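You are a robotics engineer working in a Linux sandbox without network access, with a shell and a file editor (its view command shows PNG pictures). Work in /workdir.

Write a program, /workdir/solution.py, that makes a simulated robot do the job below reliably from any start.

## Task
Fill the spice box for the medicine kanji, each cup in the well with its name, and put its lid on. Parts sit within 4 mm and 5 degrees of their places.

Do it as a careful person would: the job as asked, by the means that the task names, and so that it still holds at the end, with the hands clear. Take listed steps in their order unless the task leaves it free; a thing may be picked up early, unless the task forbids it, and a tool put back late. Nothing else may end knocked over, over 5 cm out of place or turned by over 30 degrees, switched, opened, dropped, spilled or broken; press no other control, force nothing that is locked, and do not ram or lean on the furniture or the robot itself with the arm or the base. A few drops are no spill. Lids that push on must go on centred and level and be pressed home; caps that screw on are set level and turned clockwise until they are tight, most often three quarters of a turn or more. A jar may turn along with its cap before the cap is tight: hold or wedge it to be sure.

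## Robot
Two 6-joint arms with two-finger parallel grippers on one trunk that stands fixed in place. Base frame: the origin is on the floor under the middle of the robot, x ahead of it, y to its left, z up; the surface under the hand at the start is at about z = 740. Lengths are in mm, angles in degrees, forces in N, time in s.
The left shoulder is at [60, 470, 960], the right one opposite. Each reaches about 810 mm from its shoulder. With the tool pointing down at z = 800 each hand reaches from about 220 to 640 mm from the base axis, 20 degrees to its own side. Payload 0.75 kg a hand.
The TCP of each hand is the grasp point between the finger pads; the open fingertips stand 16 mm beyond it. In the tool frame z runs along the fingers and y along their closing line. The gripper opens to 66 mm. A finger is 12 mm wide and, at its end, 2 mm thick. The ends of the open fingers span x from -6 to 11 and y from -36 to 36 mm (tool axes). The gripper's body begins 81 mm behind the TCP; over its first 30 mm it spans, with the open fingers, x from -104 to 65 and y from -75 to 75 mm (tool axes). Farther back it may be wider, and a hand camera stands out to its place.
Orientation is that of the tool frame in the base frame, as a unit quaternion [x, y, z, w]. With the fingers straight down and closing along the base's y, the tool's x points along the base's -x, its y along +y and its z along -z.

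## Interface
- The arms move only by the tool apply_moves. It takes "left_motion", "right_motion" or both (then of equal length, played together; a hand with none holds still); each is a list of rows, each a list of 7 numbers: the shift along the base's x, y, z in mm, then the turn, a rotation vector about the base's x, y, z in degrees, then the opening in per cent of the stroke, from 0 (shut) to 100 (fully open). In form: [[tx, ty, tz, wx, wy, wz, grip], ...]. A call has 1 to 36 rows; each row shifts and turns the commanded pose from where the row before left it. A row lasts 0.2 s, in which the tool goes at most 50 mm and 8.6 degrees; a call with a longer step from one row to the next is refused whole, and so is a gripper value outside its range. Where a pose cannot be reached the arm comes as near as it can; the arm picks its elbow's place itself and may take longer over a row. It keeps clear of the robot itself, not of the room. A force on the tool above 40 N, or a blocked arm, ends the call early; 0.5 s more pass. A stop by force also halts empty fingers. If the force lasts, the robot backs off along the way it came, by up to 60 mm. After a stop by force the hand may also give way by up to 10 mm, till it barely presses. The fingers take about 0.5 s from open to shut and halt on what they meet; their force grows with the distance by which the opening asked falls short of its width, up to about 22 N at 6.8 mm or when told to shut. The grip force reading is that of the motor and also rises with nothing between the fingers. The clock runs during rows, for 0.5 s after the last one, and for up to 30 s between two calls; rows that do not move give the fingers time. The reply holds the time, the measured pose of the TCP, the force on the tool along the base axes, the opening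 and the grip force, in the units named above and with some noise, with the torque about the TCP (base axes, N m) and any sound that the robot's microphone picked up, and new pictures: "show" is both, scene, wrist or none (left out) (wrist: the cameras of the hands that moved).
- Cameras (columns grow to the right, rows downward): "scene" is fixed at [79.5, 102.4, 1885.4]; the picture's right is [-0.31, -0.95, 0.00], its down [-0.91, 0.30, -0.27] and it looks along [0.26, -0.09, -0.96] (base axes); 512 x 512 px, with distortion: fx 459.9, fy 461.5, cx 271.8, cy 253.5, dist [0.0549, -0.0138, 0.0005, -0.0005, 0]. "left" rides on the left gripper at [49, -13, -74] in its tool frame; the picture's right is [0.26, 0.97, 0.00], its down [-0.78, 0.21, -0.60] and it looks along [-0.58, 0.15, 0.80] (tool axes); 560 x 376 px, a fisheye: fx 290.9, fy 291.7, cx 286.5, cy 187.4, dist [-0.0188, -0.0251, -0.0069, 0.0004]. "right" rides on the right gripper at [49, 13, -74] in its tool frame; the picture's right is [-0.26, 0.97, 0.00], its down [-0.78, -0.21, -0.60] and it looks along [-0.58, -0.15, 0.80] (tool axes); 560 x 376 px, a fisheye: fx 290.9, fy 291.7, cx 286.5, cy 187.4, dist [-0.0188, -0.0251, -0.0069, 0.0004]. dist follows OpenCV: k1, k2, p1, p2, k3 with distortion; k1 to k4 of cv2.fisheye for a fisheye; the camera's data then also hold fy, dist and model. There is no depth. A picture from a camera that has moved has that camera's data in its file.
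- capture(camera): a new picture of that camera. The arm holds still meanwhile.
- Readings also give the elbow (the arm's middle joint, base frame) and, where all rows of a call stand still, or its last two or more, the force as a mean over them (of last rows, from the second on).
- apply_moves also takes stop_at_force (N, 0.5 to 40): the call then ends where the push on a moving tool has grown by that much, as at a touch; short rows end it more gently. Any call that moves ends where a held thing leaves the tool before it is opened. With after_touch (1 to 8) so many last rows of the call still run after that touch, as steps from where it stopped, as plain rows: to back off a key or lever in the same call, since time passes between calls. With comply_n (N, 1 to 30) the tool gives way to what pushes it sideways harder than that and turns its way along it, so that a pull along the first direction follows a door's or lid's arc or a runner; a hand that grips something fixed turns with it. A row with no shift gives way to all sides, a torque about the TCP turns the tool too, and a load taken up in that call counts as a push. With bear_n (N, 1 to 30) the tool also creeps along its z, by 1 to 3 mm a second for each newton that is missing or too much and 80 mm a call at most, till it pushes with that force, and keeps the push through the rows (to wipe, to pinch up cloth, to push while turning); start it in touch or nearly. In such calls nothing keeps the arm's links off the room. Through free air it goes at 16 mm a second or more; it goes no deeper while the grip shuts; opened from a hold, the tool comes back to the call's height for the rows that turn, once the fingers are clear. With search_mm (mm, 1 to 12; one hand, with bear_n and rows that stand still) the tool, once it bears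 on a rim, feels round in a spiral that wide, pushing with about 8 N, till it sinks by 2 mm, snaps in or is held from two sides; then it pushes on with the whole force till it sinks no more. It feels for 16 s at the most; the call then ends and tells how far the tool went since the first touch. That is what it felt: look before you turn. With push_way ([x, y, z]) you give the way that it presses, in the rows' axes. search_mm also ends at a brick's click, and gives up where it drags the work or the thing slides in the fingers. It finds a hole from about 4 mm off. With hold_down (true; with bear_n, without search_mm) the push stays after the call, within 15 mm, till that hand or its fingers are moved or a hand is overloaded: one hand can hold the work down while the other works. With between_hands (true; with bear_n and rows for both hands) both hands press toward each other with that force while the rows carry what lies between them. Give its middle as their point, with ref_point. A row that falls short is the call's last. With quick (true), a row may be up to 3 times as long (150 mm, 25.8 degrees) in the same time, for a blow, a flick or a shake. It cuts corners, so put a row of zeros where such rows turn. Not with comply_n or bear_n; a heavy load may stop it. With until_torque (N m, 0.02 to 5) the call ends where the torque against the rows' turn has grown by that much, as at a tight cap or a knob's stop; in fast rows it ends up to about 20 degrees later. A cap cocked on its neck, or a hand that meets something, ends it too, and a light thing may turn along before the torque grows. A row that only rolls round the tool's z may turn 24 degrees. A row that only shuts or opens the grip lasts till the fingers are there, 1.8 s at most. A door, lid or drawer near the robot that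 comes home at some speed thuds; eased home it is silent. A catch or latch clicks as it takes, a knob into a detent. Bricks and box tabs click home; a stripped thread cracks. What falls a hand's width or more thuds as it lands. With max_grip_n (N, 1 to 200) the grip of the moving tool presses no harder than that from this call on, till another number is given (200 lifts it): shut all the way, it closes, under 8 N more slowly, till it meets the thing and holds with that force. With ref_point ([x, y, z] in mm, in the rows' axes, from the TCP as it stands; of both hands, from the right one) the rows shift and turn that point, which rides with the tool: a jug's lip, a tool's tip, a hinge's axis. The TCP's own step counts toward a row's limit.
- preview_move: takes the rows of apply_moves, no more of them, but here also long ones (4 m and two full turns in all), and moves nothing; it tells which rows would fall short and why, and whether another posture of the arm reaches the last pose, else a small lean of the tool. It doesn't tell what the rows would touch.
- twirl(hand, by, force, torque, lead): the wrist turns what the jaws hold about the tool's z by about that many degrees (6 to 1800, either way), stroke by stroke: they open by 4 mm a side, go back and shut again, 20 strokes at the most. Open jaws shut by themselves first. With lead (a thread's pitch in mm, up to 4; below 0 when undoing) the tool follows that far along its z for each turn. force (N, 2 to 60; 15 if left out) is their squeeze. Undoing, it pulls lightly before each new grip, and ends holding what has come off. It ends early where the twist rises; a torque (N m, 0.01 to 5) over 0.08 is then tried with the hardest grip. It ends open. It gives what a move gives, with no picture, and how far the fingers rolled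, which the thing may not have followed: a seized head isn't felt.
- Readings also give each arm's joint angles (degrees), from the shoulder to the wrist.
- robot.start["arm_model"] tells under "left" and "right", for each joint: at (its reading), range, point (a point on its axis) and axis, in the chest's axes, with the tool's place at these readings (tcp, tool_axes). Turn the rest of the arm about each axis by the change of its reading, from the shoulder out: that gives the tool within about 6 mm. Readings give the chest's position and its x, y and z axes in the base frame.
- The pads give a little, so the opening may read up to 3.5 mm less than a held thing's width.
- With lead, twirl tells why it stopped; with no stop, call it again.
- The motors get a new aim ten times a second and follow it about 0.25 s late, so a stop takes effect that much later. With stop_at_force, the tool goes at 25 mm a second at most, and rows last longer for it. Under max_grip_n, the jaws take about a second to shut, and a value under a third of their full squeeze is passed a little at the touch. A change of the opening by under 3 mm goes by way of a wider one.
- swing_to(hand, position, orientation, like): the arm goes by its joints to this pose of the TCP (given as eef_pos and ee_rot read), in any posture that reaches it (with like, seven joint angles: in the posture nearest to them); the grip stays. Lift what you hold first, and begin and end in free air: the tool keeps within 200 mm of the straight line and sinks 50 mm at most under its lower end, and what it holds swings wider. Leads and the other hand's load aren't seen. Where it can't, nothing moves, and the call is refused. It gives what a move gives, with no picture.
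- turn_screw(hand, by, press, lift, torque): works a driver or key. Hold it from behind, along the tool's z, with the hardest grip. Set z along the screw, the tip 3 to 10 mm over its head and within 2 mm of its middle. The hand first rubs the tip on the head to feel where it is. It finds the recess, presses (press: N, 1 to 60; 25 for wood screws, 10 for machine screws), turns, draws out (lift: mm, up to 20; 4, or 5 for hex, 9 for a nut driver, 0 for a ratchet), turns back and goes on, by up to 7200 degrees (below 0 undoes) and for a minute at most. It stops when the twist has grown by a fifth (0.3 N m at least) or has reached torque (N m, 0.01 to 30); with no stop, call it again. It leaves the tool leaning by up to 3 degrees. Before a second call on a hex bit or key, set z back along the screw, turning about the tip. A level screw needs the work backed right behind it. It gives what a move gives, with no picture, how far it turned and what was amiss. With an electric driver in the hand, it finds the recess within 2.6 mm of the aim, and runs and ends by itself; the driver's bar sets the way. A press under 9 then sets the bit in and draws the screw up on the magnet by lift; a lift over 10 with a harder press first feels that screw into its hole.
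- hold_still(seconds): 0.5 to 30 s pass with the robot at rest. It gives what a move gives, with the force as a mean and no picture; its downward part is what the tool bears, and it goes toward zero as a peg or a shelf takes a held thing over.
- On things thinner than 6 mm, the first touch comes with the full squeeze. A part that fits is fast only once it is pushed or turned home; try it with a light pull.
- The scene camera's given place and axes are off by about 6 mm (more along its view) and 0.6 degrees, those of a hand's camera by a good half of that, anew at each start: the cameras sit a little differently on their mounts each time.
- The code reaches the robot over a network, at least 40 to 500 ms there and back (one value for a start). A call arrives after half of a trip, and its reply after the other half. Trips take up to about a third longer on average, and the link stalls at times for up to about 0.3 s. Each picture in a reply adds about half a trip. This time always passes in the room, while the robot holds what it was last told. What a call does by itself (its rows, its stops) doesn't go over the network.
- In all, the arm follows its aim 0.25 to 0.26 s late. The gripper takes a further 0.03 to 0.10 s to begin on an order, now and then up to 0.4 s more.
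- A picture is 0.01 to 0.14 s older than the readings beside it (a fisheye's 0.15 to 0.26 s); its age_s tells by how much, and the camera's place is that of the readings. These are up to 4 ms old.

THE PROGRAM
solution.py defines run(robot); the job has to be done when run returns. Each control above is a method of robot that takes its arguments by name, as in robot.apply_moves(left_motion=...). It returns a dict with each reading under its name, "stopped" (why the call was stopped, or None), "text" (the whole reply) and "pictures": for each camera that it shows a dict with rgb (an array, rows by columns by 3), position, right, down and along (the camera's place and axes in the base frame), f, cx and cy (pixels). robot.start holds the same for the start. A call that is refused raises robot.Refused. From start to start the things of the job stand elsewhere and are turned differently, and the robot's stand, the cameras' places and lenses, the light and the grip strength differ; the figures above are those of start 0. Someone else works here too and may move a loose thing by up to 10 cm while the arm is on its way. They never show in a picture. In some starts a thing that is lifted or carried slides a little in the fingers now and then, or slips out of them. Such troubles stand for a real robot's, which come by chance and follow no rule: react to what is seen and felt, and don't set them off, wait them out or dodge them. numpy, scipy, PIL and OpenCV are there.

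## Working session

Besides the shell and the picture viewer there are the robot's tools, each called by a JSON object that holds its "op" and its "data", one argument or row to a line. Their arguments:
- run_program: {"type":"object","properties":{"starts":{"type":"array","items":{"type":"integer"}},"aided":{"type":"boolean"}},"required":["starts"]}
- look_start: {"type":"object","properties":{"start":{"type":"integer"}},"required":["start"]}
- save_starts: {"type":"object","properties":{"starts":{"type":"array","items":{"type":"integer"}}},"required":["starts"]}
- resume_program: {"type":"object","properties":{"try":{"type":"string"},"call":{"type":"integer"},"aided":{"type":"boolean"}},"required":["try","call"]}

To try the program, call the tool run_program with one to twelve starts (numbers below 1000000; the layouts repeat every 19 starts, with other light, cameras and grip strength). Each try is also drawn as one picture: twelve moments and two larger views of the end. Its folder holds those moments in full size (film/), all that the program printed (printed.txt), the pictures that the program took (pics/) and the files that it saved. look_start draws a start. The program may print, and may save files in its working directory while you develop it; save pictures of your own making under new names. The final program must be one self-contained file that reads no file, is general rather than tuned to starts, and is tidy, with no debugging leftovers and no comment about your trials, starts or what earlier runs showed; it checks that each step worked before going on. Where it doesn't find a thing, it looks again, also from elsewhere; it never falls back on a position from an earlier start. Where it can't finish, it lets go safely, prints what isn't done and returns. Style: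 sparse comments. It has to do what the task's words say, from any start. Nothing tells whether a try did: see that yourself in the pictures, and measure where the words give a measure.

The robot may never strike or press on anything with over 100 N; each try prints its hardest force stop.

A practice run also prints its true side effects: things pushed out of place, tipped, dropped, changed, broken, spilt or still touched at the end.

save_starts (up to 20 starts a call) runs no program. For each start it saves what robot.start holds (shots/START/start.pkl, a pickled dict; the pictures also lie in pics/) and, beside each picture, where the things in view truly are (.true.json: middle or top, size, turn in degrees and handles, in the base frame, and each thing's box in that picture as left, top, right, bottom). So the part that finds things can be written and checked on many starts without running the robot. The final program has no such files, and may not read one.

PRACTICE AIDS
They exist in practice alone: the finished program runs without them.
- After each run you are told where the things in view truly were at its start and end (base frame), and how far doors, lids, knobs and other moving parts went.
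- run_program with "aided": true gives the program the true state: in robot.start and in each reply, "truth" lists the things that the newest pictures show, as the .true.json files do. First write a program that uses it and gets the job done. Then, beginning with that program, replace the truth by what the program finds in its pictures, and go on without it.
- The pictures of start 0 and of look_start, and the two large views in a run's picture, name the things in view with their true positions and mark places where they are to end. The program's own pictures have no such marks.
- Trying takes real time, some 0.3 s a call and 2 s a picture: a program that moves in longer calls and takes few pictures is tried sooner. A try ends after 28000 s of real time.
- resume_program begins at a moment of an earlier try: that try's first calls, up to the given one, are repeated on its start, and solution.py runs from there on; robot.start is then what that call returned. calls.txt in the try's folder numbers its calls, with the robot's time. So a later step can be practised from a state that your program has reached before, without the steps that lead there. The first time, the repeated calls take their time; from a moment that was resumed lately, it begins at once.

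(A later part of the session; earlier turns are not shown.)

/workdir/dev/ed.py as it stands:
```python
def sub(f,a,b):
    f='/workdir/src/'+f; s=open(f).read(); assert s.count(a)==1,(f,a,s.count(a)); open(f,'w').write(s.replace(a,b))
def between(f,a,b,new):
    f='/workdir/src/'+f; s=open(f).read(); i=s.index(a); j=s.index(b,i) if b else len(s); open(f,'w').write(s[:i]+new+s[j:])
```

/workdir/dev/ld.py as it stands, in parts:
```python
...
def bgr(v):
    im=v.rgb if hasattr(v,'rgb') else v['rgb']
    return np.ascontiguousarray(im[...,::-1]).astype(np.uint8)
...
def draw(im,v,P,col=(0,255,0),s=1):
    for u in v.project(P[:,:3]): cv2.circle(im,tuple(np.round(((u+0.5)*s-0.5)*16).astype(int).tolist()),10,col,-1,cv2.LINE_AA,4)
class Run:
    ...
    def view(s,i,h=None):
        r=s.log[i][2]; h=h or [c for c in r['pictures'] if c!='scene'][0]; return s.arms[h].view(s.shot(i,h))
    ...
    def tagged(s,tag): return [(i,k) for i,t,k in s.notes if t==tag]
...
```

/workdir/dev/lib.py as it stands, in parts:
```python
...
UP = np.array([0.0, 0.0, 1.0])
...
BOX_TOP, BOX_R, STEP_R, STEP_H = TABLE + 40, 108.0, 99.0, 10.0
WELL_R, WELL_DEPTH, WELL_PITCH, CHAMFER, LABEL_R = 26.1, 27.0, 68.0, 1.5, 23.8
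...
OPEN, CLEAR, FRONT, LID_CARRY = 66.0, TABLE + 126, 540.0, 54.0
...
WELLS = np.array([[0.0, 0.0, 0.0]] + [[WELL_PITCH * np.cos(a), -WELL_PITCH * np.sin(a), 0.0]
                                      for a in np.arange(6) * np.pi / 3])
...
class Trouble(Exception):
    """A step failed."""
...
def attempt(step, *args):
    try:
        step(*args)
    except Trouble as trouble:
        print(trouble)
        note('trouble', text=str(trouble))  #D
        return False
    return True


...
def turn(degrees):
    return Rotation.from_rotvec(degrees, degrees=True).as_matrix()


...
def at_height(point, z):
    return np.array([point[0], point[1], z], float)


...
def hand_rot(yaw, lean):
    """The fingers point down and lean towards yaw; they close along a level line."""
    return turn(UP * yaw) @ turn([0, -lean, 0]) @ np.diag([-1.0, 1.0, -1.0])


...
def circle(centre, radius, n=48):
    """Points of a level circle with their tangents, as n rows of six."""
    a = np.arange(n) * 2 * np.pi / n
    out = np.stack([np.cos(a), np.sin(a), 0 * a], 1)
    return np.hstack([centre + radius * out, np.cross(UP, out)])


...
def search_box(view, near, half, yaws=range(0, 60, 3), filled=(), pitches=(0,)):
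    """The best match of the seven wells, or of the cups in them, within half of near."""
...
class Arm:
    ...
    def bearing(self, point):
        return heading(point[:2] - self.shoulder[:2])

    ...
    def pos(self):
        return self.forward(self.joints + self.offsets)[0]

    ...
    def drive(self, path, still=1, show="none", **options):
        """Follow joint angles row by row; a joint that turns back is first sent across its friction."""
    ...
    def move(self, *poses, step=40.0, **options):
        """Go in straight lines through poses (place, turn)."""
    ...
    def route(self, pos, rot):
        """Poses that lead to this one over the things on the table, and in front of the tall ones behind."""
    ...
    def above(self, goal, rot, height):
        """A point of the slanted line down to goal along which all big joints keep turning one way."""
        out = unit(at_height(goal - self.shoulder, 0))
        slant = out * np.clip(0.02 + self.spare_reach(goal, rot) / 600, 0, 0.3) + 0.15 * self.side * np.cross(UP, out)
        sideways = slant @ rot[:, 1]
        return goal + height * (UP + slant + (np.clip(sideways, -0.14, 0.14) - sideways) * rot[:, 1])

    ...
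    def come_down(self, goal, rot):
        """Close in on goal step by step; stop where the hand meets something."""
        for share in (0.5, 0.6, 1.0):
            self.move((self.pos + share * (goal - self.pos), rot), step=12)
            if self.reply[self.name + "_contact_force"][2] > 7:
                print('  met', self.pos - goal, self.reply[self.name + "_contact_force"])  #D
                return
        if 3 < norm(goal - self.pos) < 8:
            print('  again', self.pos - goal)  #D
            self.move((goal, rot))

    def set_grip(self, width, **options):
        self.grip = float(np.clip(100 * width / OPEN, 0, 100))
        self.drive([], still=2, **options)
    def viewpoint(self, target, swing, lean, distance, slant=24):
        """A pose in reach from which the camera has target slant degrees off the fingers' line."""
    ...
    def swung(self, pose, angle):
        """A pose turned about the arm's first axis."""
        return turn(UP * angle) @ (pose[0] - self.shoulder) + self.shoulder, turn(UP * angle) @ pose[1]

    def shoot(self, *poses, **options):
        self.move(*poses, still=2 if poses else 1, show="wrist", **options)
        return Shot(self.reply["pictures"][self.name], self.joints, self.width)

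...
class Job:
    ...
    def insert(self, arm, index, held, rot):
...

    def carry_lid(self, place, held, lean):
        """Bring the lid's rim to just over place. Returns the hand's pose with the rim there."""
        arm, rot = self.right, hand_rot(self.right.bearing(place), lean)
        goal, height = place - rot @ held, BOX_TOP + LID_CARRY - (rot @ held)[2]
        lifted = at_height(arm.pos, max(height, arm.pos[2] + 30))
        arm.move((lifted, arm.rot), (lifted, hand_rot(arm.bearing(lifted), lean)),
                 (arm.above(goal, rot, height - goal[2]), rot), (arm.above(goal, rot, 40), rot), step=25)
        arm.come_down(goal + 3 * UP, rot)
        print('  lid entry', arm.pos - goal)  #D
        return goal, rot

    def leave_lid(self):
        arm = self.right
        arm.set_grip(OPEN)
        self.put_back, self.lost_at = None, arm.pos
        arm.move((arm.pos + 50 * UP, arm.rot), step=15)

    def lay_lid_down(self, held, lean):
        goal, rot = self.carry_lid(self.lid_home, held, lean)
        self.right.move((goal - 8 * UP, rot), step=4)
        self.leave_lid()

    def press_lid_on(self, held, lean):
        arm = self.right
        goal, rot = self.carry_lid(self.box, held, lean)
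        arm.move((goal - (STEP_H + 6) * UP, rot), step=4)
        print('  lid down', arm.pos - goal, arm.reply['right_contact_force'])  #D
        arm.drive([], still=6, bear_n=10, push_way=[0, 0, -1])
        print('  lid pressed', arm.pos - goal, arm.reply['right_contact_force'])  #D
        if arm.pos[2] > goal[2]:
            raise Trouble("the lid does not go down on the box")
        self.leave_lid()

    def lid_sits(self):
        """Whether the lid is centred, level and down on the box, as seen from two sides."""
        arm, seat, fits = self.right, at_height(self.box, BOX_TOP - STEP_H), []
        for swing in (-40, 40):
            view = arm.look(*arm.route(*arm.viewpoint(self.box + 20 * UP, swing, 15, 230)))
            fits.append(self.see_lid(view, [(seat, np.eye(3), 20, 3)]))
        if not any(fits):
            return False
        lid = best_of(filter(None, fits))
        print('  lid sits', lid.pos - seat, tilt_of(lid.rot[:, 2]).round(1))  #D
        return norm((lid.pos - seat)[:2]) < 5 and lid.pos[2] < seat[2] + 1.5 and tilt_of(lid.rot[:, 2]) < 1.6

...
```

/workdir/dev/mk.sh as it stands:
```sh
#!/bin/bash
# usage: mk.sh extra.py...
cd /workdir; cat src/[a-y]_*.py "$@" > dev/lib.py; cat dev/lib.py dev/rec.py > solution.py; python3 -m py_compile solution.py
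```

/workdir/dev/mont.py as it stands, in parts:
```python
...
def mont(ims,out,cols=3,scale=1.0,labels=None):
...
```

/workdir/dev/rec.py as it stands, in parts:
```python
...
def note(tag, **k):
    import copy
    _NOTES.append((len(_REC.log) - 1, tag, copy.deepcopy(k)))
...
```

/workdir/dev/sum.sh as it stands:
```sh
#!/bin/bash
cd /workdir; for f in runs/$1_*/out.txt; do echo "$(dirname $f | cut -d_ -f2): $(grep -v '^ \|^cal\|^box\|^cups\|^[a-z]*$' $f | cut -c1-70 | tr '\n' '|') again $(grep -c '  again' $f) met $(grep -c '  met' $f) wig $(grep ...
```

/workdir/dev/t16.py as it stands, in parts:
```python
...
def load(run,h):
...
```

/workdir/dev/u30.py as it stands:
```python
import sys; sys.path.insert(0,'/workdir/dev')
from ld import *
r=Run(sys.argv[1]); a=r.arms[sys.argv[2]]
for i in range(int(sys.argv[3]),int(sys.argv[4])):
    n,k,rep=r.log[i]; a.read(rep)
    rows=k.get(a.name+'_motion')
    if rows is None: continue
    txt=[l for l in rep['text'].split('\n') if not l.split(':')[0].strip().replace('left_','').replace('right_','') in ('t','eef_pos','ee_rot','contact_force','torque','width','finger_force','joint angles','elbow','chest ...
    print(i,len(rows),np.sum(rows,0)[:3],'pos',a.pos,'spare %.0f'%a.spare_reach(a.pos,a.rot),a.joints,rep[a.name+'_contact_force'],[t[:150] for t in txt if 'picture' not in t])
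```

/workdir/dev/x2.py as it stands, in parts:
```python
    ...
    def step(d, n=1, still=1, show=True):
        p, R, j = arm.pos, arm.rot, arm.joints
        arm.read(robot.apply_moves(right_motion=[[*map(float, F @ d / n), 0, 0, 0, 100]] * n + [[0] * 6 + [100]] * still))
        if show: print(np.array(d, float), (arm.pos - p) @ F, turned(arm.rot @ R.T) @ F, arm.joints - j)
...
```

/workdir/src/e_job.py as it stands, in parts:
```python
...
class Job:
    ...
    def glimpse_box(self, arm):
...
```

```bash
cd /workdir; python3 dev/u30.py runs/023_start27 left 96 116 | cut -c1-200; python3 - <<'E'
import sys; sys.path.insert(0,'dev')
from ld import *
r=Run('runs/023_start27')
for j in range(98,108):
    x=r.log[j][2]; print(j,[(t['centre'],t.get('tilt')) for t in x.get('truth',[]) if 'cress' in t['name']])
E
```

```text
99 13 [ 258.86 -190.32 -154.73] pos [576.7  185.69 833.29] spare 48 [28.27 48.66 56.44  3.72 61.51 -1.97] [-5.4, 3.1, 1.7] ['left_mean force: [-7.18, 3.7, 0.95]', 'right_mean force: [-0.04, 0.48, -1.7
100 2 [ 28.59 -28.32   3.92] pos [607.1  162.3  829.72] spare 16 [28.81 59.08 37.07  3.7  68.84 -1.93] [-11.3, 7.2, -0.4] ["left joints allow a turn about the tool's z of: [170.0, -170.0]"]
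101 4 [ -6.52   0.16 -21.16] pos [600.01 162.71 799.26] spare 21 [29.08 59.91 41.2   3.74 64.93 -1.69] [5.9, -2.8, -2.5] ['left_mean force: [8.86, -4.29, -2.17]', 'right_mean force: [0.05, 0.83, -1.44
102 2 [ -0.66  -2.35 -11.36] pos [598.7  159.75 787.1 ] spare 24 [29.43 60.06 43.4   3.56 61.74 -0.86] [13.1, -6.5, -2.9] ["left joints allow a turn about the tool's z of: [170.0, -170.0]"]
103 2 [-0.08 -1.32 -6.43] pos [598.76 159.51 782.52] spare 27 [29.45 59.88 44.75  3.56 59.97 -0.85] [12.1, -5.2, -2.6] ["left joints allow a turn about the tool's z of: [170.0, -170.0]"]
104 2 [ 2.57 -3.82 -2.11] pos [600.66 156.54 786.87] spare 25 [29.42 59.88 43.98  4.19 60.12 -1.12] [-8.3, 4.9, 0.1] ["left joints allow a turn about the tool's z of: [170.0, -170.0]"]
105 2 [0. 0. 0.] pos [601.61 155.83 788.84] spare 25 [29.46 59.86 43.66  4.1  60.23 -1.03] [-9.6, 4.8, 0.0] ['left_mean force: [-9.19, 5.47, 0.22]', 'right_mean force: [0.32, 0.29, -1.12]', "left join
106 4 [ 0.42 -1.36 89.56] pos [604.2  154.04 864.51] spare 13 [29.45 56.95 34.73  4.17 72.25 -1.18] [-1.9, 1.4, -4.0] ["left joints allow a turn about the tool's z of: [170.0, -170.0]"]
107 5 [-21.9   33.7  -39.12] pos [581.48 181.52 836.18] spare 44 [28.37 49.3  54.75  3.8  61.66 -1.55] [8.5, -4.2, 0.1] ['left_mean force: [8.24, -4.62, -0.9]', 'right_mean force: [0.35, 0.69, -0.74]'
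108 2 [ 23.13 -23.73   0.32] pos [604.44 164.12 842.8 ] spare 22 [28.71 55.6  41.55  3.94 66.61 -2.  ] [-10.2, 6.9, 0.4] ["left joints allow a turn about the tool's z of: [170.0, -170.0]"]
109 5 [ -2.15  -2.75 -30.88] pos [603.92 159.66 817.04] spare 21 [29.15 58.43 40.9   3.75 65.02 -1.49] [-2.0, 0.7, 2.5] ['left_mean force: [-0.55, 0.98, 2.0]', 'right_mean force: [0.42, 0.64, -0.72]',
110 3 [ -5.21   0.32 -24.9 ] pos [598.84 159.04 794.38] spare 23 [29.42 59.96 42.12  3.78 63.43 -1.22] [0.4, 0.6, 2.8] ["left joints allow a turn about the tool's z of: [170.0, -170.0]"]
111 2 [ -0.04  -0.94 -11.02] pos [598.01 159.02 781.78] spare 25 [29.5  60.39 43.78  3.66 60.98 -0.65] [2.3, -1.4, 2.5] ["left joints allow a turn about the tool's z of: [170.0, -170.0]"]
112 2 [ 3.54 -3.48 -1.65] pos [597.91 156.9  775.24] spare 25 [29.81 61.04 43.83  3.17 60.03 -0.57] [-11.9, 6.5, 1.6] ["left joints allow a turn about the tool's z of: [170.0, -170.0]"]
113 2 [0. 0. 0.] pos [600.03 155.25 775.35] spare 24 [29.85 61.4  43.13  3.13 59.88 -0.39] [6.9, -2.5, 3.8] ['left_mean force: [-1.32, 1.15, 1.96]', 'right_mean force: [0.33, 0.84, -0.72]', "left join
114 16 [-336.66 -237.47   90.86] pos [272.25 -81.47 866.24] spare 46 [68.42 45.86 55.43  3.63 64.1  -0.58] [-4.1, 10.6, -0.5] ['left_mean force: [-4.77, 9.69, -0.6]', 'right_mean force: [0.79, 0.31, -
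115 6 [  7.11   6.61 -67.09] pos [276.63 -76.04 805.13] spare 58 [67.79 49.14 61.41  3.8  54.41 -1.77] [0.1, -2.3, 0.8] ["left joints allow a turn about the tool's z of: [170.0, -170.0]"]
98 [([605.0, 151.0, 763.0], 0)]
99 [([605.0, 151.0, 763.0], 0)]
100 [([605.0, 151.0, 763.0], 0)]
101 [([605.0, 151.0, 763.0], 0)]
102 [([605.0, 151.0, 763.0], 0)]
103 [([605.0, 151.0, 763.0], 0)]
104 [([605.0, 151.0, 763.0], 0)]
105 [([605.0, 151.0, 763.0], 0)]
106 [([605.0, 151.0, 763.0], 0)]
107 [([605.0, 151.0, 763.0], 0)]
```

```bash
cd /workdir; python3 - <<'E'
import sys; sys.path.insert(0,'dev')
from ed import *
sub('c_arm.py','''        """Close in on goal step by step; stop where the hand meets something."""''','''        """Close in on goal step by step. Stops, and returns False, where the hand meets something."""''')
sub('c_arm.py','''  #D
                return
        if 3 <''','''  #D
                return False
        if 3 <''')
sub('c_arm.py','''            self.move((goal, rot))

    def set_grip''','''            self.move((goal, rot))
        return True

    def set_grip''')
between('g_lid.py','    def carry_lid','    def leave_lid','''    def carry_lid(self, place, held, lean, depth):
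        """Lower the lid's rim to depth under place, or till it rests. Returns the hand's place with the rim at place."""
        arm, rot = self.right, hand_rot(self.right.bearing(place), lean)
        goal, height = place - rot @ held, BOX_TOP + LID_CARRY - (rot @ held)[2]
        lifted = at_height(arm.pos, max(height, arm.pos[2] + 30))
        arm.move((lifted, arm.rot), (lifted, hand_rot(arm.bearing(lifted), lean)),
                 (arm.above(goal, rot, height - goal[2]), rot), (arm.above(goal, rot, 40), rot), step=25)
        if arm.come_down(goal + 3 * UP, rot):
            print('  lid entry', arm.pos - goal)  #D
            arm.move((goal - depth * UP, rot), step=4)
        return goal

''')
between('g_lid.py','    def lay_lid_down','    def lid_sits','''    def lay_lid_down(self, held, lean):
        self.carry_lid(self.lid_home, held, lean, 8)
        self.leave_lid()

    def press_lid_on(self, held, lean):
        arm = self.right
        goal = self.carry_lid(self.box, held, lean, STEP_H + 6)
        print('  lid down', arm.pos - goal, arm.reply['right_contact_force'])  #D
        arm.drive([], still=6, bear_n=10, push_way=[0, 0, -1])
        print('  lid pressed', arm.pos - goal, arm.reply['right_contact_force'])  #D
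        # The knob may have slid in the fingers, so the hand's height tells only of a plain miss.
        if arm.pos[2] > goal[2] + 8:
            raise Trouble("the lid does not go down on the box")
        self.leave_lid()

''')
E
bash dev/mk.sh; cp dev/lib.py dev/lib024.py
```

```text
(no output)
```

{"op": "run_program", "data": {
  "starts": [42,46,48,49,50,51],
  "aided": true
}}

```text
start 42: the program ran to its end; ended at 361 s after 212 calls; force stops 0; side effects: none; picture: runs/024_start42/film.png
truly, at the start (base frame, mm): spice box middle [393.0, -64.0, 760.0], turned -80.0 degrees; turmeric cup middle [394.0, 150.0, 767.0], turned -90.0 degrees; cumin cup middle [382.0, 442.0, 763.0], turned -59.0 degrees; cress cup middle [390.0, 317.0, 767.0], turned -53.0 degrees; ginger cup middle [290.0, 474.0, 763.0], turned -107.0 degrees; pepper cup middle [292.0, 310.0, 767.0], turned 134.0 degrees; fenugreek cup middle [609.0, 335.0, 763.0], turned 131.0 degrees; cardamom cup middle [631.0, 472.0, 763.0], turned -159.0 degrees; spice box lid middle [420.0, -378.0, 775.0], turned 107.0 degrees; chilli cup middle [390.0, 235.0, 767.0], turned -97.0 degrees; cream tray middle [390.0, 235.0, 745.0], turned -87.0 degrees; mustard cup middle [305.0, 231.0, 767.0], turned -90.0 degrees; paste cup middle [697.0, 265.0, 776.0], turned -90.0 degrees; leaflet middle [682.0, -11.0, 873.0], turned -90.0 degrees; small cooker middle [782.0, 375.0, 794.0], turned -90.0 degrees
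truly, at the end (base frame, mm): spice box middle [393.0, -64.0, 760.0], turned -80.0 degrees; turmeric cup middle [392.0, -63.0, 776.0], turned -104.0 degrees; cumin cup middle [404.0, -131.0, 776.0], turned -106.0 degrees; cress cup middle [456.0, -87.0, 776.0], turned -110.0 degrees; ginger cup middle [444.0, -20.0, 776.0], turned -179.0 degrees; pepper cup middle [380.0, 4.0, 776.0], turned 68.0 degrees; fenugreek cup middle [328.0, -41.0, 776.0], turned 82.0 degrees; spice box lid middle [391.0, -64.0, 806.0], turned 143.0 degrees; mustard cup middle [305.0, 231.0, 767.0], turned -90.0 degrees; chilli cup middle [390.0, 235.0, 767.0], turned -97.0 degrees; cream tray middle [390.0, 235.0, 745.0], turned -87.0 degrees; paste cup middle [697.0, 265.0, 776.0], turned -90.0 degrees
The box is filled and its lid is on.

start 46: the program ran to its end; ended at 457 s after 258 calls; force stops 0; side effects: none; picture: runs/024_start46/film.png
truly, at the start (base frame, mm): spice box middle [431.0, -176.0, 760.0], turned 92.0 degrees; turmeric cup middle [397.0, 42.0, 767.0], turned -93.0 degrees; cumin cup middle [292.0, 212.0, 767.0], turned -9.0 degrees; cress cup middle [605.0, 151.0, 763.0], turned -67.0 degrees; ginger cup middle [298.0, 43.0, 767.0], turned 40.0 degrees; pepper cup middle [419.0, 296.0, 763.0], turned 160.0 degrees; fenugreek cup middle [486.0, 128.0, 767.0], turned -115.0 degrees; cardamom cup middle [363.0, 212.0, 767.0], turned -102.0 degrees; spice box lid middle [458.0, -516.0, 775.0], turned -108.0 degrees; mustard cup middle [312.0, 127.0, 767.0], turned -93.0 degrees; chilli cup middle [397.0, 127.0, 767.0], turned -100.0 degrees; cream tray middle [397.0, 127.0, 745.0], turned -90.0 degrees; leaflet middle [677.0,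 -139.0, 873.0], turned -93.0 degrees
truly, at the end (base frame, mm): spice box middle [431.0, -176.0, 760.0], turned 92.0 degrees; turmeric cup middle [430.0, -177.0, 776.0], turned -87.0 degrees; cumin cup middle [429.0, -108.0, 776.0], turned -69.0 degrees; cress cup middle [370.0, -144.0, 776.0], turned -129.0 degrees; ginger cup middle [374.0, -213.0, 776.0], turned 15.0 degrees; pepper cup middle [432.0, -244.0, 776.0], turned 88.0 degrees; cardamom cup middle [488.0, -140.0, 776.0], turned -163.0 degrees; spice box lid middle [431.0, -175.0, 806.0], turned -63.0 degrees; mustard cup middle [312.0, 127.0, 767.0], turned -93.0 degrees; chilli cup middle [397.0, 127.0, 767.0], turned -100.0 degrees; cream tray middle [397.0, 127.0, 745.0], turned -90.0 degrees
The box is filled and its lid is on.

start 48: the program ran to its end; ended at 470 s after 237 calls; force stops 0; side effects: none; picture: runs/024_start48/film.png
truly, at the start (base frame, mm): spice box middle [478.0, -60.0, 760.0], turned -108.0 degrees; turmeric cup middle [636.0, 254.0, 763.0], turned 147.0 degrees; cumin cup middle [627.0, 338.0, 763.0], turned 133.0 degrees; cress cup middle [499.0, 324.0, 767.0], turned 135.0 degrees; ginger cup middle [399.0, 322.0, 767.0], turned 158.0 degrees; pepper cup middle [316.0, 464.0, 763.0], turned -5.0 degrees; fenugreek cup middle [480.0, 156.0, 767.0], turned 16.0 degrees; cardamom cup middle [466.0, 492.0, 763.0], turned -149.0 degrees; spice box lid middle [511.0, -382.0, 775.0], turned -172.0 degrees; mustard cup middle [347.0, 237.0, 767.0], turned -94.0 degrees; chilli cup middle [432.0, 235.0, 767.0], turned -101.0 degrees; cream tray middle [432.0, 235.0, 745.0], turned -91.0 degrees; leaflet middle [737.0, -35.0, 873.0], turned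 -90.0 degrees
truly, at the end (base frame, mm): spice box middle [476.0, -59.0, 760.0], turned -108.0 degrees; turmeric cup middle [477.0, -58.0, 776.0], turned 115.0 degrees; cress cup middle [521.0, -110.0, 776.0], turned 105.0 degrees; ginger cup middle [543.0, -44.0, 776.0], turned 97.0 degrees; pepper cup middle [497.0, 7.0, 776.0], turned -50.0 degrees; fenugreek cup middle [430.0, -8.0, 776.0], turned 1.0 degrees; cardamom cup middle [409.0, -73.0, 776.0], turned -175.0 degrees; spice box lid middle [478.0, -58.0, 806.0], turned -139.0 degrees; mustard cup middle [347.0, 237.0, 767.0], turned -94.0 degrees; chilli cup middle [432.0, 235.0, 767.0], turned -101.0 degrees; cream tray middle [432.0, 235.0, 745.0], turned -91.0 degrees
The box is filled and its lid is on.

start 49: the program ran to its end; ended at 758 s after 315 calls; force stops 0; side effects: none; picture: runs/024_start49/film.png
truly, at the start (base frame, mm): spice box middle [464.0, -64.0, 760.0], turned -98.0 degrees; turmeric cup middle [429.0, 155.0, 767.0], turned -95.0 degrees; cumin cup middle [322.0, 428.0, 763.0], turned -148.0 degrees; cress cup middle [640.0, 223.0, 763.0], turned 19.0 degrees; ginger cup middle [344.0, 159.0, 767.0], turned -88.0 degrees; pepper cup middle [509.0, 237.0, 767.0], turned 99.0 degrees; fenugreek cup middle [514.0, 152.0, 767.0], turned -102.0 degrees; cardamom cup middle [499.0, 340.0, 767.0], turned 133.0 degrees; spice box lid middle [418.0, -355.0, 775.0], turned -108.0 degrees; mustard cup middle [348.0, 244.0, 767.0], turned -95.0 degrees; chilli cup middle [433.0, 240.0, 767.0], turned -102.0 degrees; cream tray middle [433.0, 240.0, 745.0], turned -92.0 degrees; leaflet middle [716.0, -38.0, 873.0], turned -89.0 degrees; paste cup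 middle [747.0, 265.0, 776.0], turned -90.0 degrees
truly, at the end (base frame, mm): spice box middle [464.0, -64.0, 760.0], turned -98.0 degrees; turmeric cup middle [463.0, -63.0, 776.0], turned -68.0 degrees; cumin cup middle [322.0, 428.0, 763.0], turned -148.0 degrees; cress cup middle [604.0, 184.0, 764.0], turned -45.0 degrees; pepper cup middle [509.0, 237.0, 767.0], turned 99.0 degrees; fenugreek cup middle [514.0, 152.0, 767.0], turned -102.0 degrees; cardamom cup middle [499.0, 340.0, 767.0], turned 133.0 degrees; spice box lid middle [418.0, -355.0, 775.0], turned -108.0 degrees; mustard cup middle [348.0, 244.0, 767.0], turned -95.0 degrees; chilli cup middle [433.0, 240.0, 767.0], turned -102.0 degrees; cream tray middle [433.0, 240.0, 745.0], turned -92.0 degrees
Stopped: the cress cup is not in its well. Not in place: the

start 50: the program ran to its end; ended at 57 s after 22 calls; force stops 0; side effects: none; picture: runs/024_start50/film.png
truly, at the start (base frame, mm): spice box middle [411.0, 25.0, 760.0], turned -94.0 degrees; turmeric cup middle [592.0, 303.0, 763.0], turned -68.0 degrees; cumin cup middle [453.0, 522.0, 763.0], turned -147.0 degrees; cress cup middle [531.0, 508.0, 763.0], turned 178.0 degrees; ginger cup middle [305.0, 390.0, 767.0], turned -88.0 degrees; pepper cup middle [414.0, 215.0, 767.0], turned 112.0 degrees; fenugreek cup middle [583.0, 393.0, 763.0], turned -179.0 degrees; cardamom cup middle [487.0, 372.0, 767.0], turned 119.0 degrees; spice box lid middle [421.0, -286.0, 775.0], turned 77.0 degrees; mustard cup middle [312.0, 300.0, 767.0], turned -93.0 degrees; chilli cup middle [397.0, 300.0, 767.0], turned -100.0 degrees; cream tray middle [397.0, 300.0, 745.0], turned -90.0 degrees; leaflet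 middle [691.0, 30.0, 873.0], turned -90.0 degrees; paste cup middle [697.0, 315.0, 776.0], turned -90.0 degrees
truly, at the end (base frame, mm): spice box middle [411.0, 25.0, 760.0], turned -94.0 degrees; turmeric cup middle [592.0, 303.0, 763.0], turned -68.0 degrees; cumin cup middle [453.0, 522.0, 763.0], turned -147.0 degrees; cress cup middle [531.0, 508.0, 763.0], turned 178.0 degrees; ginger cup middle [305.0, 390.0, 767.0], turned -88.0 degrees; pepper cup middle [414.0, 215.0, 767.0], turned 112.0 degrees; fenugreek cup middle [583.0, 393.0, 763.0], turned -179.0 degrees; cardamom cup middle [487.0, 372.0, 767.0], turned 119.0 degrees; spice box lid middle [421.0, -286.0, 775.0], turned 77.0 degrees; mustard cup middle [312.0, 300.0, 767.0], turned -93.0 degrees; chilli cup middle [397.0, 300.0, 767.0], turned -100.0 degrees; cream tray middle [397.0, 300.0, 745.0], turned -90.0 degrees; paste cup middle [697.0, 315.0, 776.0], turned -90.0 degrees
Stopped: the box was not made out. Not in place: the turmeri

start 51: the program ran to its end; ended at 471 s after 242 calls; force stops 0; side effects: none; picture: runs/024_start51/film.png
truly, at the start (base frame, mm): spice box middle [408.0, -140.0, 760.0], turned -107.0 degrees; turmeric cup middle [397.0, 65.0, 767.0], turned -93.0 degrees; cumin cup middle [354.0, 225.0, 767.0], turned 27.0 degrees; cress cup middle [454.0, 226.0, 767.0], turned 2.0 degrees; ginger cup middle [312.0, 65.0, 767.0], turned -86.0 degrees; pepper cup middle [303.0, 351.0, 763.0], turned -108.0 degrees; fenugreek cup middle [423.0, 357.0, 763.0], turned 179.0 degrees; cardamom cup middle [503.0, 75.0, 767.0], turned 60.0 degrees; spice box lid middle [448.0, -509.0, 775.0], turned -74.0 degrees; mustard cup middle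 [312.0, 150.0, 767.0], turned -93.0 degrees; chilli cup middle [397.0, 150.0, 767.0], turned -100.0 degrees; cream tray middle [397.0, 150.0, 745.0], turned -90.0 degrees; leaflet middle [683.0, -119.0, 873.0], turned -91.0 degrees; paste cup middle [697.0, 165.0, 776.0], turned -90.0 degrees
truly, at the end (base frame, mm): spice box middle [408.0, -139.0, 760.0], turned -107.0 degrees; turmeric cup middle [407.0, -139.0, 776.0], turned -107.0 degrees; cumin cup middle [387.0, -204.0, 776.0], turned -33.0 degrees; cress cup middle [454.0, -189.0, 776.0], turned -81.0 degrees; ginger cup middle [475.0, -124.0, 776.0], turned -113.0 degrees; pepper cup middle [426.0, -75.0, 776.0], turned -108.0 degrees; fenugreek cup middle [361.0, -89.0, 776.0], turned 176.0 degrees; cardamom cup middle [341.0, -154.0, 776.0], turned -21.0 degrees; spice box lid middle [407.0, -139.0, 806.0], turned -25.0 degrees; mustard cup middle [312.0, 150.0, 767.0], turned -93.0 degrees; chilli cup middle [397.0, 150.0, 767.0], turned -100.0 degrees; cream tray middle [397.0, 150.0, 745.0], turned -90.0 degrees
The box is filled and its lid is on.
```

```bash
cd /workdir; bash dev/sum.sh 024 | cut -c1-400; echo ---50; cut -c1-200 runs/024_start50/out.txt | head -40; echo ---49; sed -n '15,200p' runs/024_start49/out.txt | cut -c1-170 | grep -v 'held q\|box q' | head -130
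```

```text
start42: The box is filled and its lid is on.| again 0 met 0 wig 0 stray 0
start46: the turmeric cup is not where it was|The box is filled and its lid is on.| again 2 met 0 wig 0 stray 0
start48: The box is filled and its lid is on.| again 1 met 0 wig 2 stray 0
start49: the left arm stopped in row 8 (left hand): the held thing left the too|the fallen cup is out of reach|the fallen cup is out of reach|the fallen cup is out of reach|the fallen cup is out of reach|the fallen cup is out of reach|the fallen cup is out of reach|the fallen cup is out of reach|the fallen cup is out of reach|the fallen cup is out of reach|the fallen cup is out of reach|the fallen
start50: the box was not found|the box was not found|the box was not found|the box was not found|Stopped: the box was not made out. Not in place: the turmeric cup, the| again 0 met 0 wig 0 stray 0
start51: the cumin cup is not where it was|The box is filled and its lid is on.| again 3 met 0 wig 0 stray 0
---50
the box was not found
the box was not found
the box was not found
the box was not found
Stopped: the box was not made out. Not in place: the turmeric cup, the ginger cup, the cress cup, the cumin cup, the cardamom cup, the fenugreek cup, the pepper cup, the lid.
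---49
box [466.9 -62.3 780. ] 22.439262610382233 [ 1.  -0.9] [ 13.3 -17.8 -24.1 -24.2 -24.6 -15.9]
turmeric
cups {'turmeric': ([432.0, 157.0], 0.93), 'ginger': ([347.0, 160.0], 0.72), 'cress': ([641.0, 225.0], 0.78), 'cumin': ([324.0, 431.0], 0.71), 'cardamom': ([502.0, 343.0],
turmeric
  plan left 27
  cup q 0.91 [-1.1  2.1  1. ] 789.0 [-0.3  0.  -0. ]
  close 0.8 [ 0.8 37.2]
  cup q 0.95 [-0.1 -0.4  0. ] 789.0 [-0.5 -0.   0. ]
  grasp [-1.2  0.2 -0.6]
  width 47.5
  entry [0.1 0.5 0.1] [0.  0.1 0.1]
  depth [-0.3 -1.2 -7.7] [3.6, -3.1, 0.6]
  bottom 18.1 [ -0.1  -0.6 -15.9] [-2.4, 3.3, 0.5]
  seated q 0.96 [-0.9  1.4 -0.7] [-0.3 -0.3  0. ]
ginger
  relay [301. -66. 740.]
  plan left 12
  cup q 0.83 [-0.4  1.6  1.4] 789.4 [ 0.1 -0.2  0. ]
  close 0.4 [ 0.4 17.9]
  cup q 0.92 [-0.2  0.2 -0.2] 789.2 [ 0.2 -0.1  0. ]
  grasp [-0.3  0.1  0.1]
  width 47.4
  set down [ 1.9  0.9 -1.3]
ginger
  plan right 18
  cup q 0.93 [ 0.1 -2.3  0.4] 786.4 [ 0.2 -0.3  0. ]
  close 2.7 [ 2.7 14.1]
  cup q 0.88 [ 0.2 -0.2 -0.5] 785.9 [ 0.1 -0.2  0. ]
  grasp [-0.4 -0.6 -0.7]
  width 47.5
  again [1.2 0.8 3.5]
  entry [-1.6  0.4 -3.1] [-0.3  0.3 -0.2]
  depth [-0.7  0.6 -5.7] [1.5, 0.9, 2.2]
  bottom 18.9 [  0.2   0.8 -17.1] [1.2, 0.9, 1.9]
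  seated q 0.95 [-0.3  0.2 -0.2] [ 0.3 -0.1  0. ]
cress
  relay [301. -66. 740.]
  plan left 15
  cup q 0.92 [ 1.4  0.9 -3.7] 784.3 [-0.4 -0.3 -0. ]
  close 1.2 [ 1.2 33. ]
  cup q 0.88 [-0.2  0.4 -0.2] 784.1 [-0.2 -0.4  0. ]
  grasp [-0.2 -0.2  1.8]
  width 47.6
the left arm stopped in row 8 (left hand): the held thing left the tool; the commanded pose is now the measured one
cress
cups {'cumin': ([324.0, 430.0], 0.71), 'cardamom': ([502.0, 342.0], 0.88), 'fenugreek': ([518.0, 154.0], 0.78), 'pepper': ([512.0, 240.0], 0.79), 'chilli': ([436.0, 243.0
cups {'cumin': ([324.0, 430.0], 0.71), 'cardamom': ([502.0, 342.0], 0.88), 'fenugreek': ([518.0, 154.0], 0.75), 'pepper': ([512.0, 240.0], 0.79), 'chilli': ([436.0, 243.0
  stray [620.  226.7] 0.97 [607.5 186.8 760.9] 89 -135
the fallen cup is out of reach
cress
cups {'cumin': ([324.0, 430.0], 0.71), 'cardamom': ([502.0, 342.0], 0.89), 'fenugreek': ([518.0, 154.0], 0.78), 'pepper': ([512.0, 240.0], 0.81), 'chilli': ([436.0, 242.0
cups {'cumin': ([324.0, 430.0], 0.71), 'cardamom': ([502.0, 342.0], 0.89), 'fenugreek': ([518.0, 154.0], 0.75), 'pepper': ([512.0, 240.0], 0.81), 'chilli': ([435.0, 242.0
  stray [607.5 186.8] 1.08 [607.5 187.  760.8] 89 -135
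the fallen cup is out of reach
cress
cups {'cumin': ([324.0, 430.0], 0.72), 'cardamom': ([502.0, 343.0], 0.89), 'fenugreek': ([518.0, 154.0], 0.78), 'pepper': ([512.0, 240.0], 0.82), 'chilli': ([436.0, 242.0
cups {'cumin': ([324.0, 430.0], 0.72), 'cardamom': ([502.0, 343.0], 0.89), 'fenugreek': ([518.0, 154.0], 0.75), 'pepper': ([512.0, 240.0], 0.81), 'chilli': ([436.0, 242.0
  stray [607.5 187. ] 1.08 [607.7 187.1 760.6] 90 -135
the fallen cup is out of reach
cress
cups {'cumin': ([324.0, 430.0], 0.72), 'cardamom': ([502.0, 343.0], 0.89), 'fenugreek': ([518.0, 154.0], 0.77), 'pepper': ([512.0, 240.0], 0.82), 'chilli': ([436.0, 243.0
cups {'cumin': ([324.0, 430.0], 0.72), 'cardamom': ([502.0, 343.0], 0.89), 'fenugreek': ([518.0, 154.0], 0.74), 'pepper': ([512.0, 240.0], 0.82), 'chilli': ([436.0, 243.0
  stray [607.7 187.1] 1.08 [607.7 186.9 760.8] 90 -135
the fallen cup is out of reach
cress
cups {'cumin': ([325.0, 431.0], 0.71), 'cardamom': ([502.0, 342.0], 0.88), 'fenugreek': ([518.0, 154.0], 0.75), 'pepper': ([512.0, 240.0], 0.83), 'chilli': ([436.0, 243.0
cups {'cumin': ([325.0, 431.0], 0.71), 'cardamom': ([502.0, 342.0], 0.88), 'fenugreek': ([517.0, 154.0], 0.73), 'pepper': ([512.0, 240.0], 0.83), 'chilli': ([436.0, 243.0
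  stray [607.7 186.9] 1.07 [607.7 187.  760.9] 89 -135
the fallen cup is out of reach
cress
cups {'cumin': ([325.0, 430.0], 0.71), 'cardamom': ([502.0, 343.0], 0.89), 'fenugreek': ([517.0, 154.0], 0.75), 'pepper': ([512.0, 240.0], 0.83), 'chilli': ([436.0, 243.0
cups {'cumin': ([325.0, 430.0], 0.71), 'cardamom': ([502.0, 343.0], 0.89), 'fenugreek': ([517.0, 154.0], 0.73), 'pepper': ([512.0, 240.0], 0.83), 'chilli': ([436.0, 243.0
  stray [607.7 187. ] 1.11 [607.5 187.1 760.8] 90 -135
the fallen cup is out of reach
cress
cups {'cumin': ([324.0, 430.0], 0.7), 'cardamom': ([502.0, 343.0], 0.89), 'fenugreek': ([518.0, 154.0], 0.78), 'pepper': ([512.0, 240.0], 0.82), 'chilli': ([436.0, 242.0]
cups {'cumin': ([324.0, 430.0], 0.7), 'cardamom': ([502.0, 343.0], 0.89), 'fenugreek': ([518.0, 154.0], 0.74), 'pepper': ([512.0, 240.0], 0.82), 'chilli': ([436.0, 242.0]
  stray [607.5 187.1] 1.08 [607.5 187.  760.6] 90 -135
the fallen cup is out of reach
cress
cups {'cumin': ([324.0, 430.0], 0.71), 'cardamom': ([502.0, 342.0], 0.88), 'fenugreek': ([518.0, 154.0], 0.78), 'pepper': ([512.0, 240.0], 0.82), 'chilli': ([436.0, 242.0
cups {'cumin': ([324.0, 430.0], 0.71), 'cardamom': ([502.0, 342.0], 0.88), 'fenugreek': ([518.0, 154.0], 0.77), 'pepper': ([512.0, 240.0], 0.82), 'chilli': ([436.0, 242.0
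  stray [607.5 187. ] 1.10 [607.3 187.3 760.9] 89 -135
the fallen cup is out of reach
cress
cups {'cumin': ([324.0, 431.0], 0.7), 'cardamom': ([502.0, 342.0], 0.89), 'fenugreek': ([518.0, 154.0], 0.77), 'pepper': ([512.0, 240.0], 0.83), 'chilli': ([436.0, 243.0]
cups {'cumin': ([324.0, 431.0], 0.7), 'cardamom': ([502.0, 342.0], 0.89), 'fenugreek': ([518.0, 154.0], 0.74), 'pepper': ([512.0, 240.0], 0.83), 'chilli': ([436.0, 243.0]
  stray [607.3 187.3] 1.08 [607.6 187.1 760.7] 90 -135
the fallen cup is out of reach
cress
cups {'cumin': ([324.0, 430.0], 0.71), 'cardamom': ([502.0, 342.0], 0.89), 'fenugreek': ([517.0, 154.0], 0.77), 'pepper': ([512.0, 240.0], 0.82), 'chilli': ([436.0, 243.0
cups {'cumin': ([324.0, 430.0], 0.71), 'cardamom': ([502.0, 342.0], 0.89), 'fenugreek': ([517.0, 154.0], 0.74), 'pepper': ([512.0, 240.0], 0.81), 'chilli': ([436.0, 243.0
  stray [607.6 187.1] 1.08 [607.6 187.3 760.7] 90 -135
the fallen cup is out of reach
cress
cups {'cumin': ([324.0, 430.0], 0.7), 'cardamom': ([502.0, 343.0], 0.89), 'fenugreek': ([517.0, 154.0], 0.77), 'pepper': ([512.0, 240.0], 0.84), 'chilli': ([436.0, 242.0]
cups {'cumin': ([324.0, 430.0], 0.7), 'cardamom': ([502.0, 343.0], 0.89), 'fenugreek': ([518.0, 154.0], 0.74), 'pepper': ([512.0, 240.0], 0.84), 'chilli': ([435.0, 242.0]
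  stray [607.6 187.3] 1.06 [607.4 187.3 761. ] 89 -135
the fallen cup is out of reach
Stopped: the cress cup is not in its well. Not in place: the cress cup, the cumin cup, the cardamom cup, the fenugreek cup, the pepper cup, the lid.
```

```bash
cd /workdir; python3 - <<'E'
import sys; sys.path.insert(0,'dev')
from ld import *
r=Run('runs/024_start50'); ims=[]
for i,k in r.tagged('glimpse')[:3]:
    print(i,k); v=r.view(i,'right'); im=bgr(v)
    draw(im,v,np.vstack([circle(np.array([411,25,780.])+w,WELL_R) for w in WELLS@turn(UP*(-94+120)).T]))
    draw(im,v,circle(k['pos'],BOX_R),(0,0,255))
    ims.append(im)
ims.append(cv2.resize(bgr(r.log[0][2]['pictures']['scene']),(376,376))); ims[-1]=np.pad(ims[-1],((0,0),(0,184),(0,0)))
mont(ims,'v/a.png',2)
import glob
S=[]
for d in sorted(glob.glob('runs/02*_*')):
    if not __import__('os').path.exists(d+'/log.pkl'): continue
    log,notes=pickle.load(open(d+'/log.pkl','rb'))
    print(d[5:],[(k['arm'][0],round(float(k['score']),2)) for i,t,k in notes if t=='glimpse'][:5])
E
```

```text
2 {'arm': 'right', 'score': np.float32(0.34249052), 'pos': array([411.  ,   8.58, 774.1 ])}
3 {'arm': 'right', 'score': np.float32(0.4248895), 'pos': array([412. ,  12.5, 780. ])}
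4 {'arm': 'right', 'score': np.float32(0.37472752), 'pos': array([413.3 ,   4.05, 772.84])}
021_start55 [('r', 0.62), ('l', 0.62)]
022_start23 [('r', 0.65), ('l', 0.71)]
022_start27 [('r', 0.63), ('l', 0.61)]
022_start32 [('r', 0.68), ('l', 0.67)]
022_start33 [('r', 0.63), ('l', 0.72)]
022_start34 [('r', 0.72), ('l', 0.68)]
022_start47 [('r', 0.65), ('l', 0.72)]
023_start27 [('r', 0.63), ('l', 0.61)]
023_start39 [('r', 0.68), ('l', 0.67)]
023_start42 [('r', 0.64), ('l', 0.71)]
023_start43 [('r', 0.56), ('l', 0.68)]
023_start44 [('r', 0.5), ('l', 0.69)]
023_start45 [('r', 0.62), ('l', 0.7)]
024_start42 [('r', 0.64), ('l', 0.7)]
024_start46 [('r', 0.75), ('l', 0.56)]
024_start48 [('r', 0.57), ('l', 0.69)]
024_start49 [('r', 0.61), ('l', 0.66)]
024_start50 [('r', 0.34), ('r', 0.42), ('r', 0.37), ('r', 0.32), ('r', 0.43)]
024_start51 [('r', 0.7), ('l', 0.67)]
```

View /workdir/v/a.png

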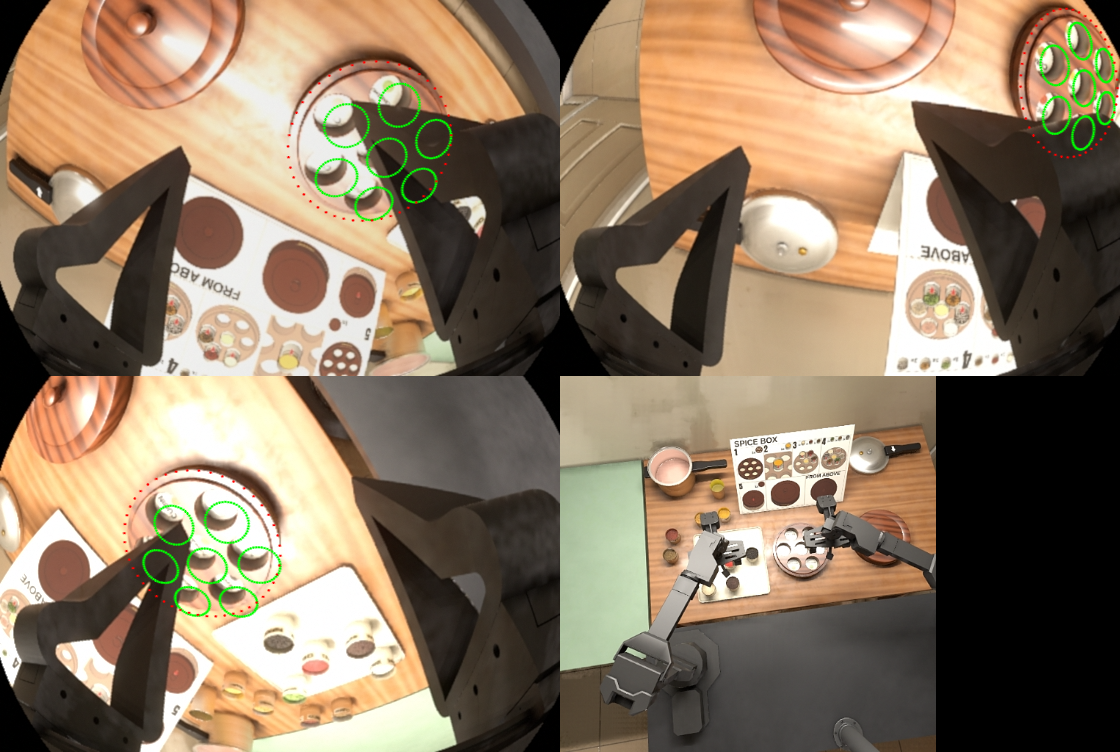

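```bash
cd /workdir; python3 - <<'E'
import sys; sys.path.insert(0,'dev')
from ed import *
between('e_job.py','    def glimpse_box','    def study_box','''    def glimpse_box(self, arm):
        """Where the box roughly is, and the picture of it. A faint match is looked at from elsewhere."""
        best, aim, picture = 0.28, self.box, None
        for swing in (0, 0, -22, 22):
            shot = arm.shoot(*arm.route(*arm.swung(arm.viewpoint(aim, 0, -5, 320), swing)))
            score, pos, _ = search_box(arm.view(shot), self.box, 200, pitches=(-4, -2, 0, 2, 4))
            note('glimpse', arm=arm.name, score=score, pos=pos)  #D
            if score > best:
                best, aim, picture = score, at_height(pos, BOX_TOP), shot
            if best > 0.45:
                break
        if not picture:
            raise Trouble("the box was not found")
        return aim, picture

''')
E
sed -n 1,60p dev/replay.py; cat dev/x8.py; grep -n 'held thing\|left the' runs/024_start49/calls.txt | head; head -5 runs/024_start49/calls.txt
```

```text
# usage: replay.py libname rundir call  -> replays the log, writes dev/xstate.py at the first step that begins at or after call
import sys,pickle,base64,importlib,io,contextlib,numpy as np
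sys.path.insert(0,'/workdir/dev')
L=importlib.import_module(sys.argv[1]); L.note=lambda *a,**k:None
log,notes=pickle.load(open(sys.argv[2]+'/log.pkl','rb')); N=int(sys.argv[3])
class Fake:
    Refused=KeyError; start=log[0][2]; n=0
    def __getattr__(s,name):
        def g(**k):
            s.n+=1; assert log[s.n][0]==name and log[s.n][1].get('show')==k.get('show'),(s.n,name); return log[s.n][2]
        return g
robot=Fake()
class Done(BaseException): pass
def hook(f):
    def g(job,*a):
        if robot.n>=N:
            st=dict(start={k:v for k,v in log[0][2].items() if k not in('pictures','truth')},
                arms={a.name:{k:getattr(a,k) for k in('offsets','mount_shift','mount_rot','way','grip','parked')} for a in job.arms},
                job={k:getattr(job,k) for k in('box','box_rot','box_seen','front','filled','lid_home','lost_at','empty_places')},
                cups={n:(c.top,c.costs.astype(np.float16),c.close) for n,c in job.cups.items()},active=job.active.name,flat=[x.astype(np.float16) for x in job.flat])
            import zlib
            open('/workdir/dev/xstate.py','w').write('''
import pickle as _p, base64 as _b, zlib as _z
_ST=_p.loads(_z.decompress(_b.b64decode(%r)))
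def resumed(robot):
    now=robot.start; robot.start=dict(_ST['start'],**{k:v for k,v in now.items() if k!='arm_model'}); job=Job(robot)
    job.__dict__.update(_ST['job']); job.active=getattr(job,_ST['active']); job.flat=[x.astype(float) for x in _ST['flat']]
    for a in job.arms:
        a.__dict__.update(_ST['arms'][a.name]); note('calibrated',arm=a.name,offsets=a.offsets,mount_shift=a.mount_shift,mount_rot=a.mount_rot,box=job.box,yaw=heading(job.box_rot[:,0]))
    for n,(top,costs,close) in _ST['cups'].items(): job.cups[n]=Cup(top,costs.astype(float)); job.cups[n].close=close; job.cups[n].score=0
    return job
'''%base64.b64encode(zlib.compress(pickle.dumps(st))).decode())
            raise Done
        return f(job,*a)
    return g
L.Job.bring_cup=hook(L.Job.bring_cup); L.Job.cover=hook(L.Job.cover)
try:
    with contextlib.redirect_stdout(io.StringIO()): L.run(robot)
except Done: print('resume from call',robot.n,'t',log[robot.n][2]['t'])
_full=run
def run(robot):
    global Job
    job=resumed(robot); real=Job; np.set_printoptions(precision=1, suppress=True, linewidth=200)
    try:
        for index, name in enumerate(ORDER):
            if index in job.filled: continue
            job.persist(lambda: job.bring_cup(index), lambda: index in job.filled, 12, f"the {name} cup is not in its well")
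            if index>=UPTO: break
        else: job.persist(job.cover, lambda: job.covered, 8, "lid")
        print('done\n')
    except GiveUp as reason: print('Stopped',reason)
UPTO=1
1 2.0 s apply_moves
2 4.4 s apply_moves
3 7.1 s apply_moves
4 8.9 s apply_moves
5 11.2 s apply_moves
```

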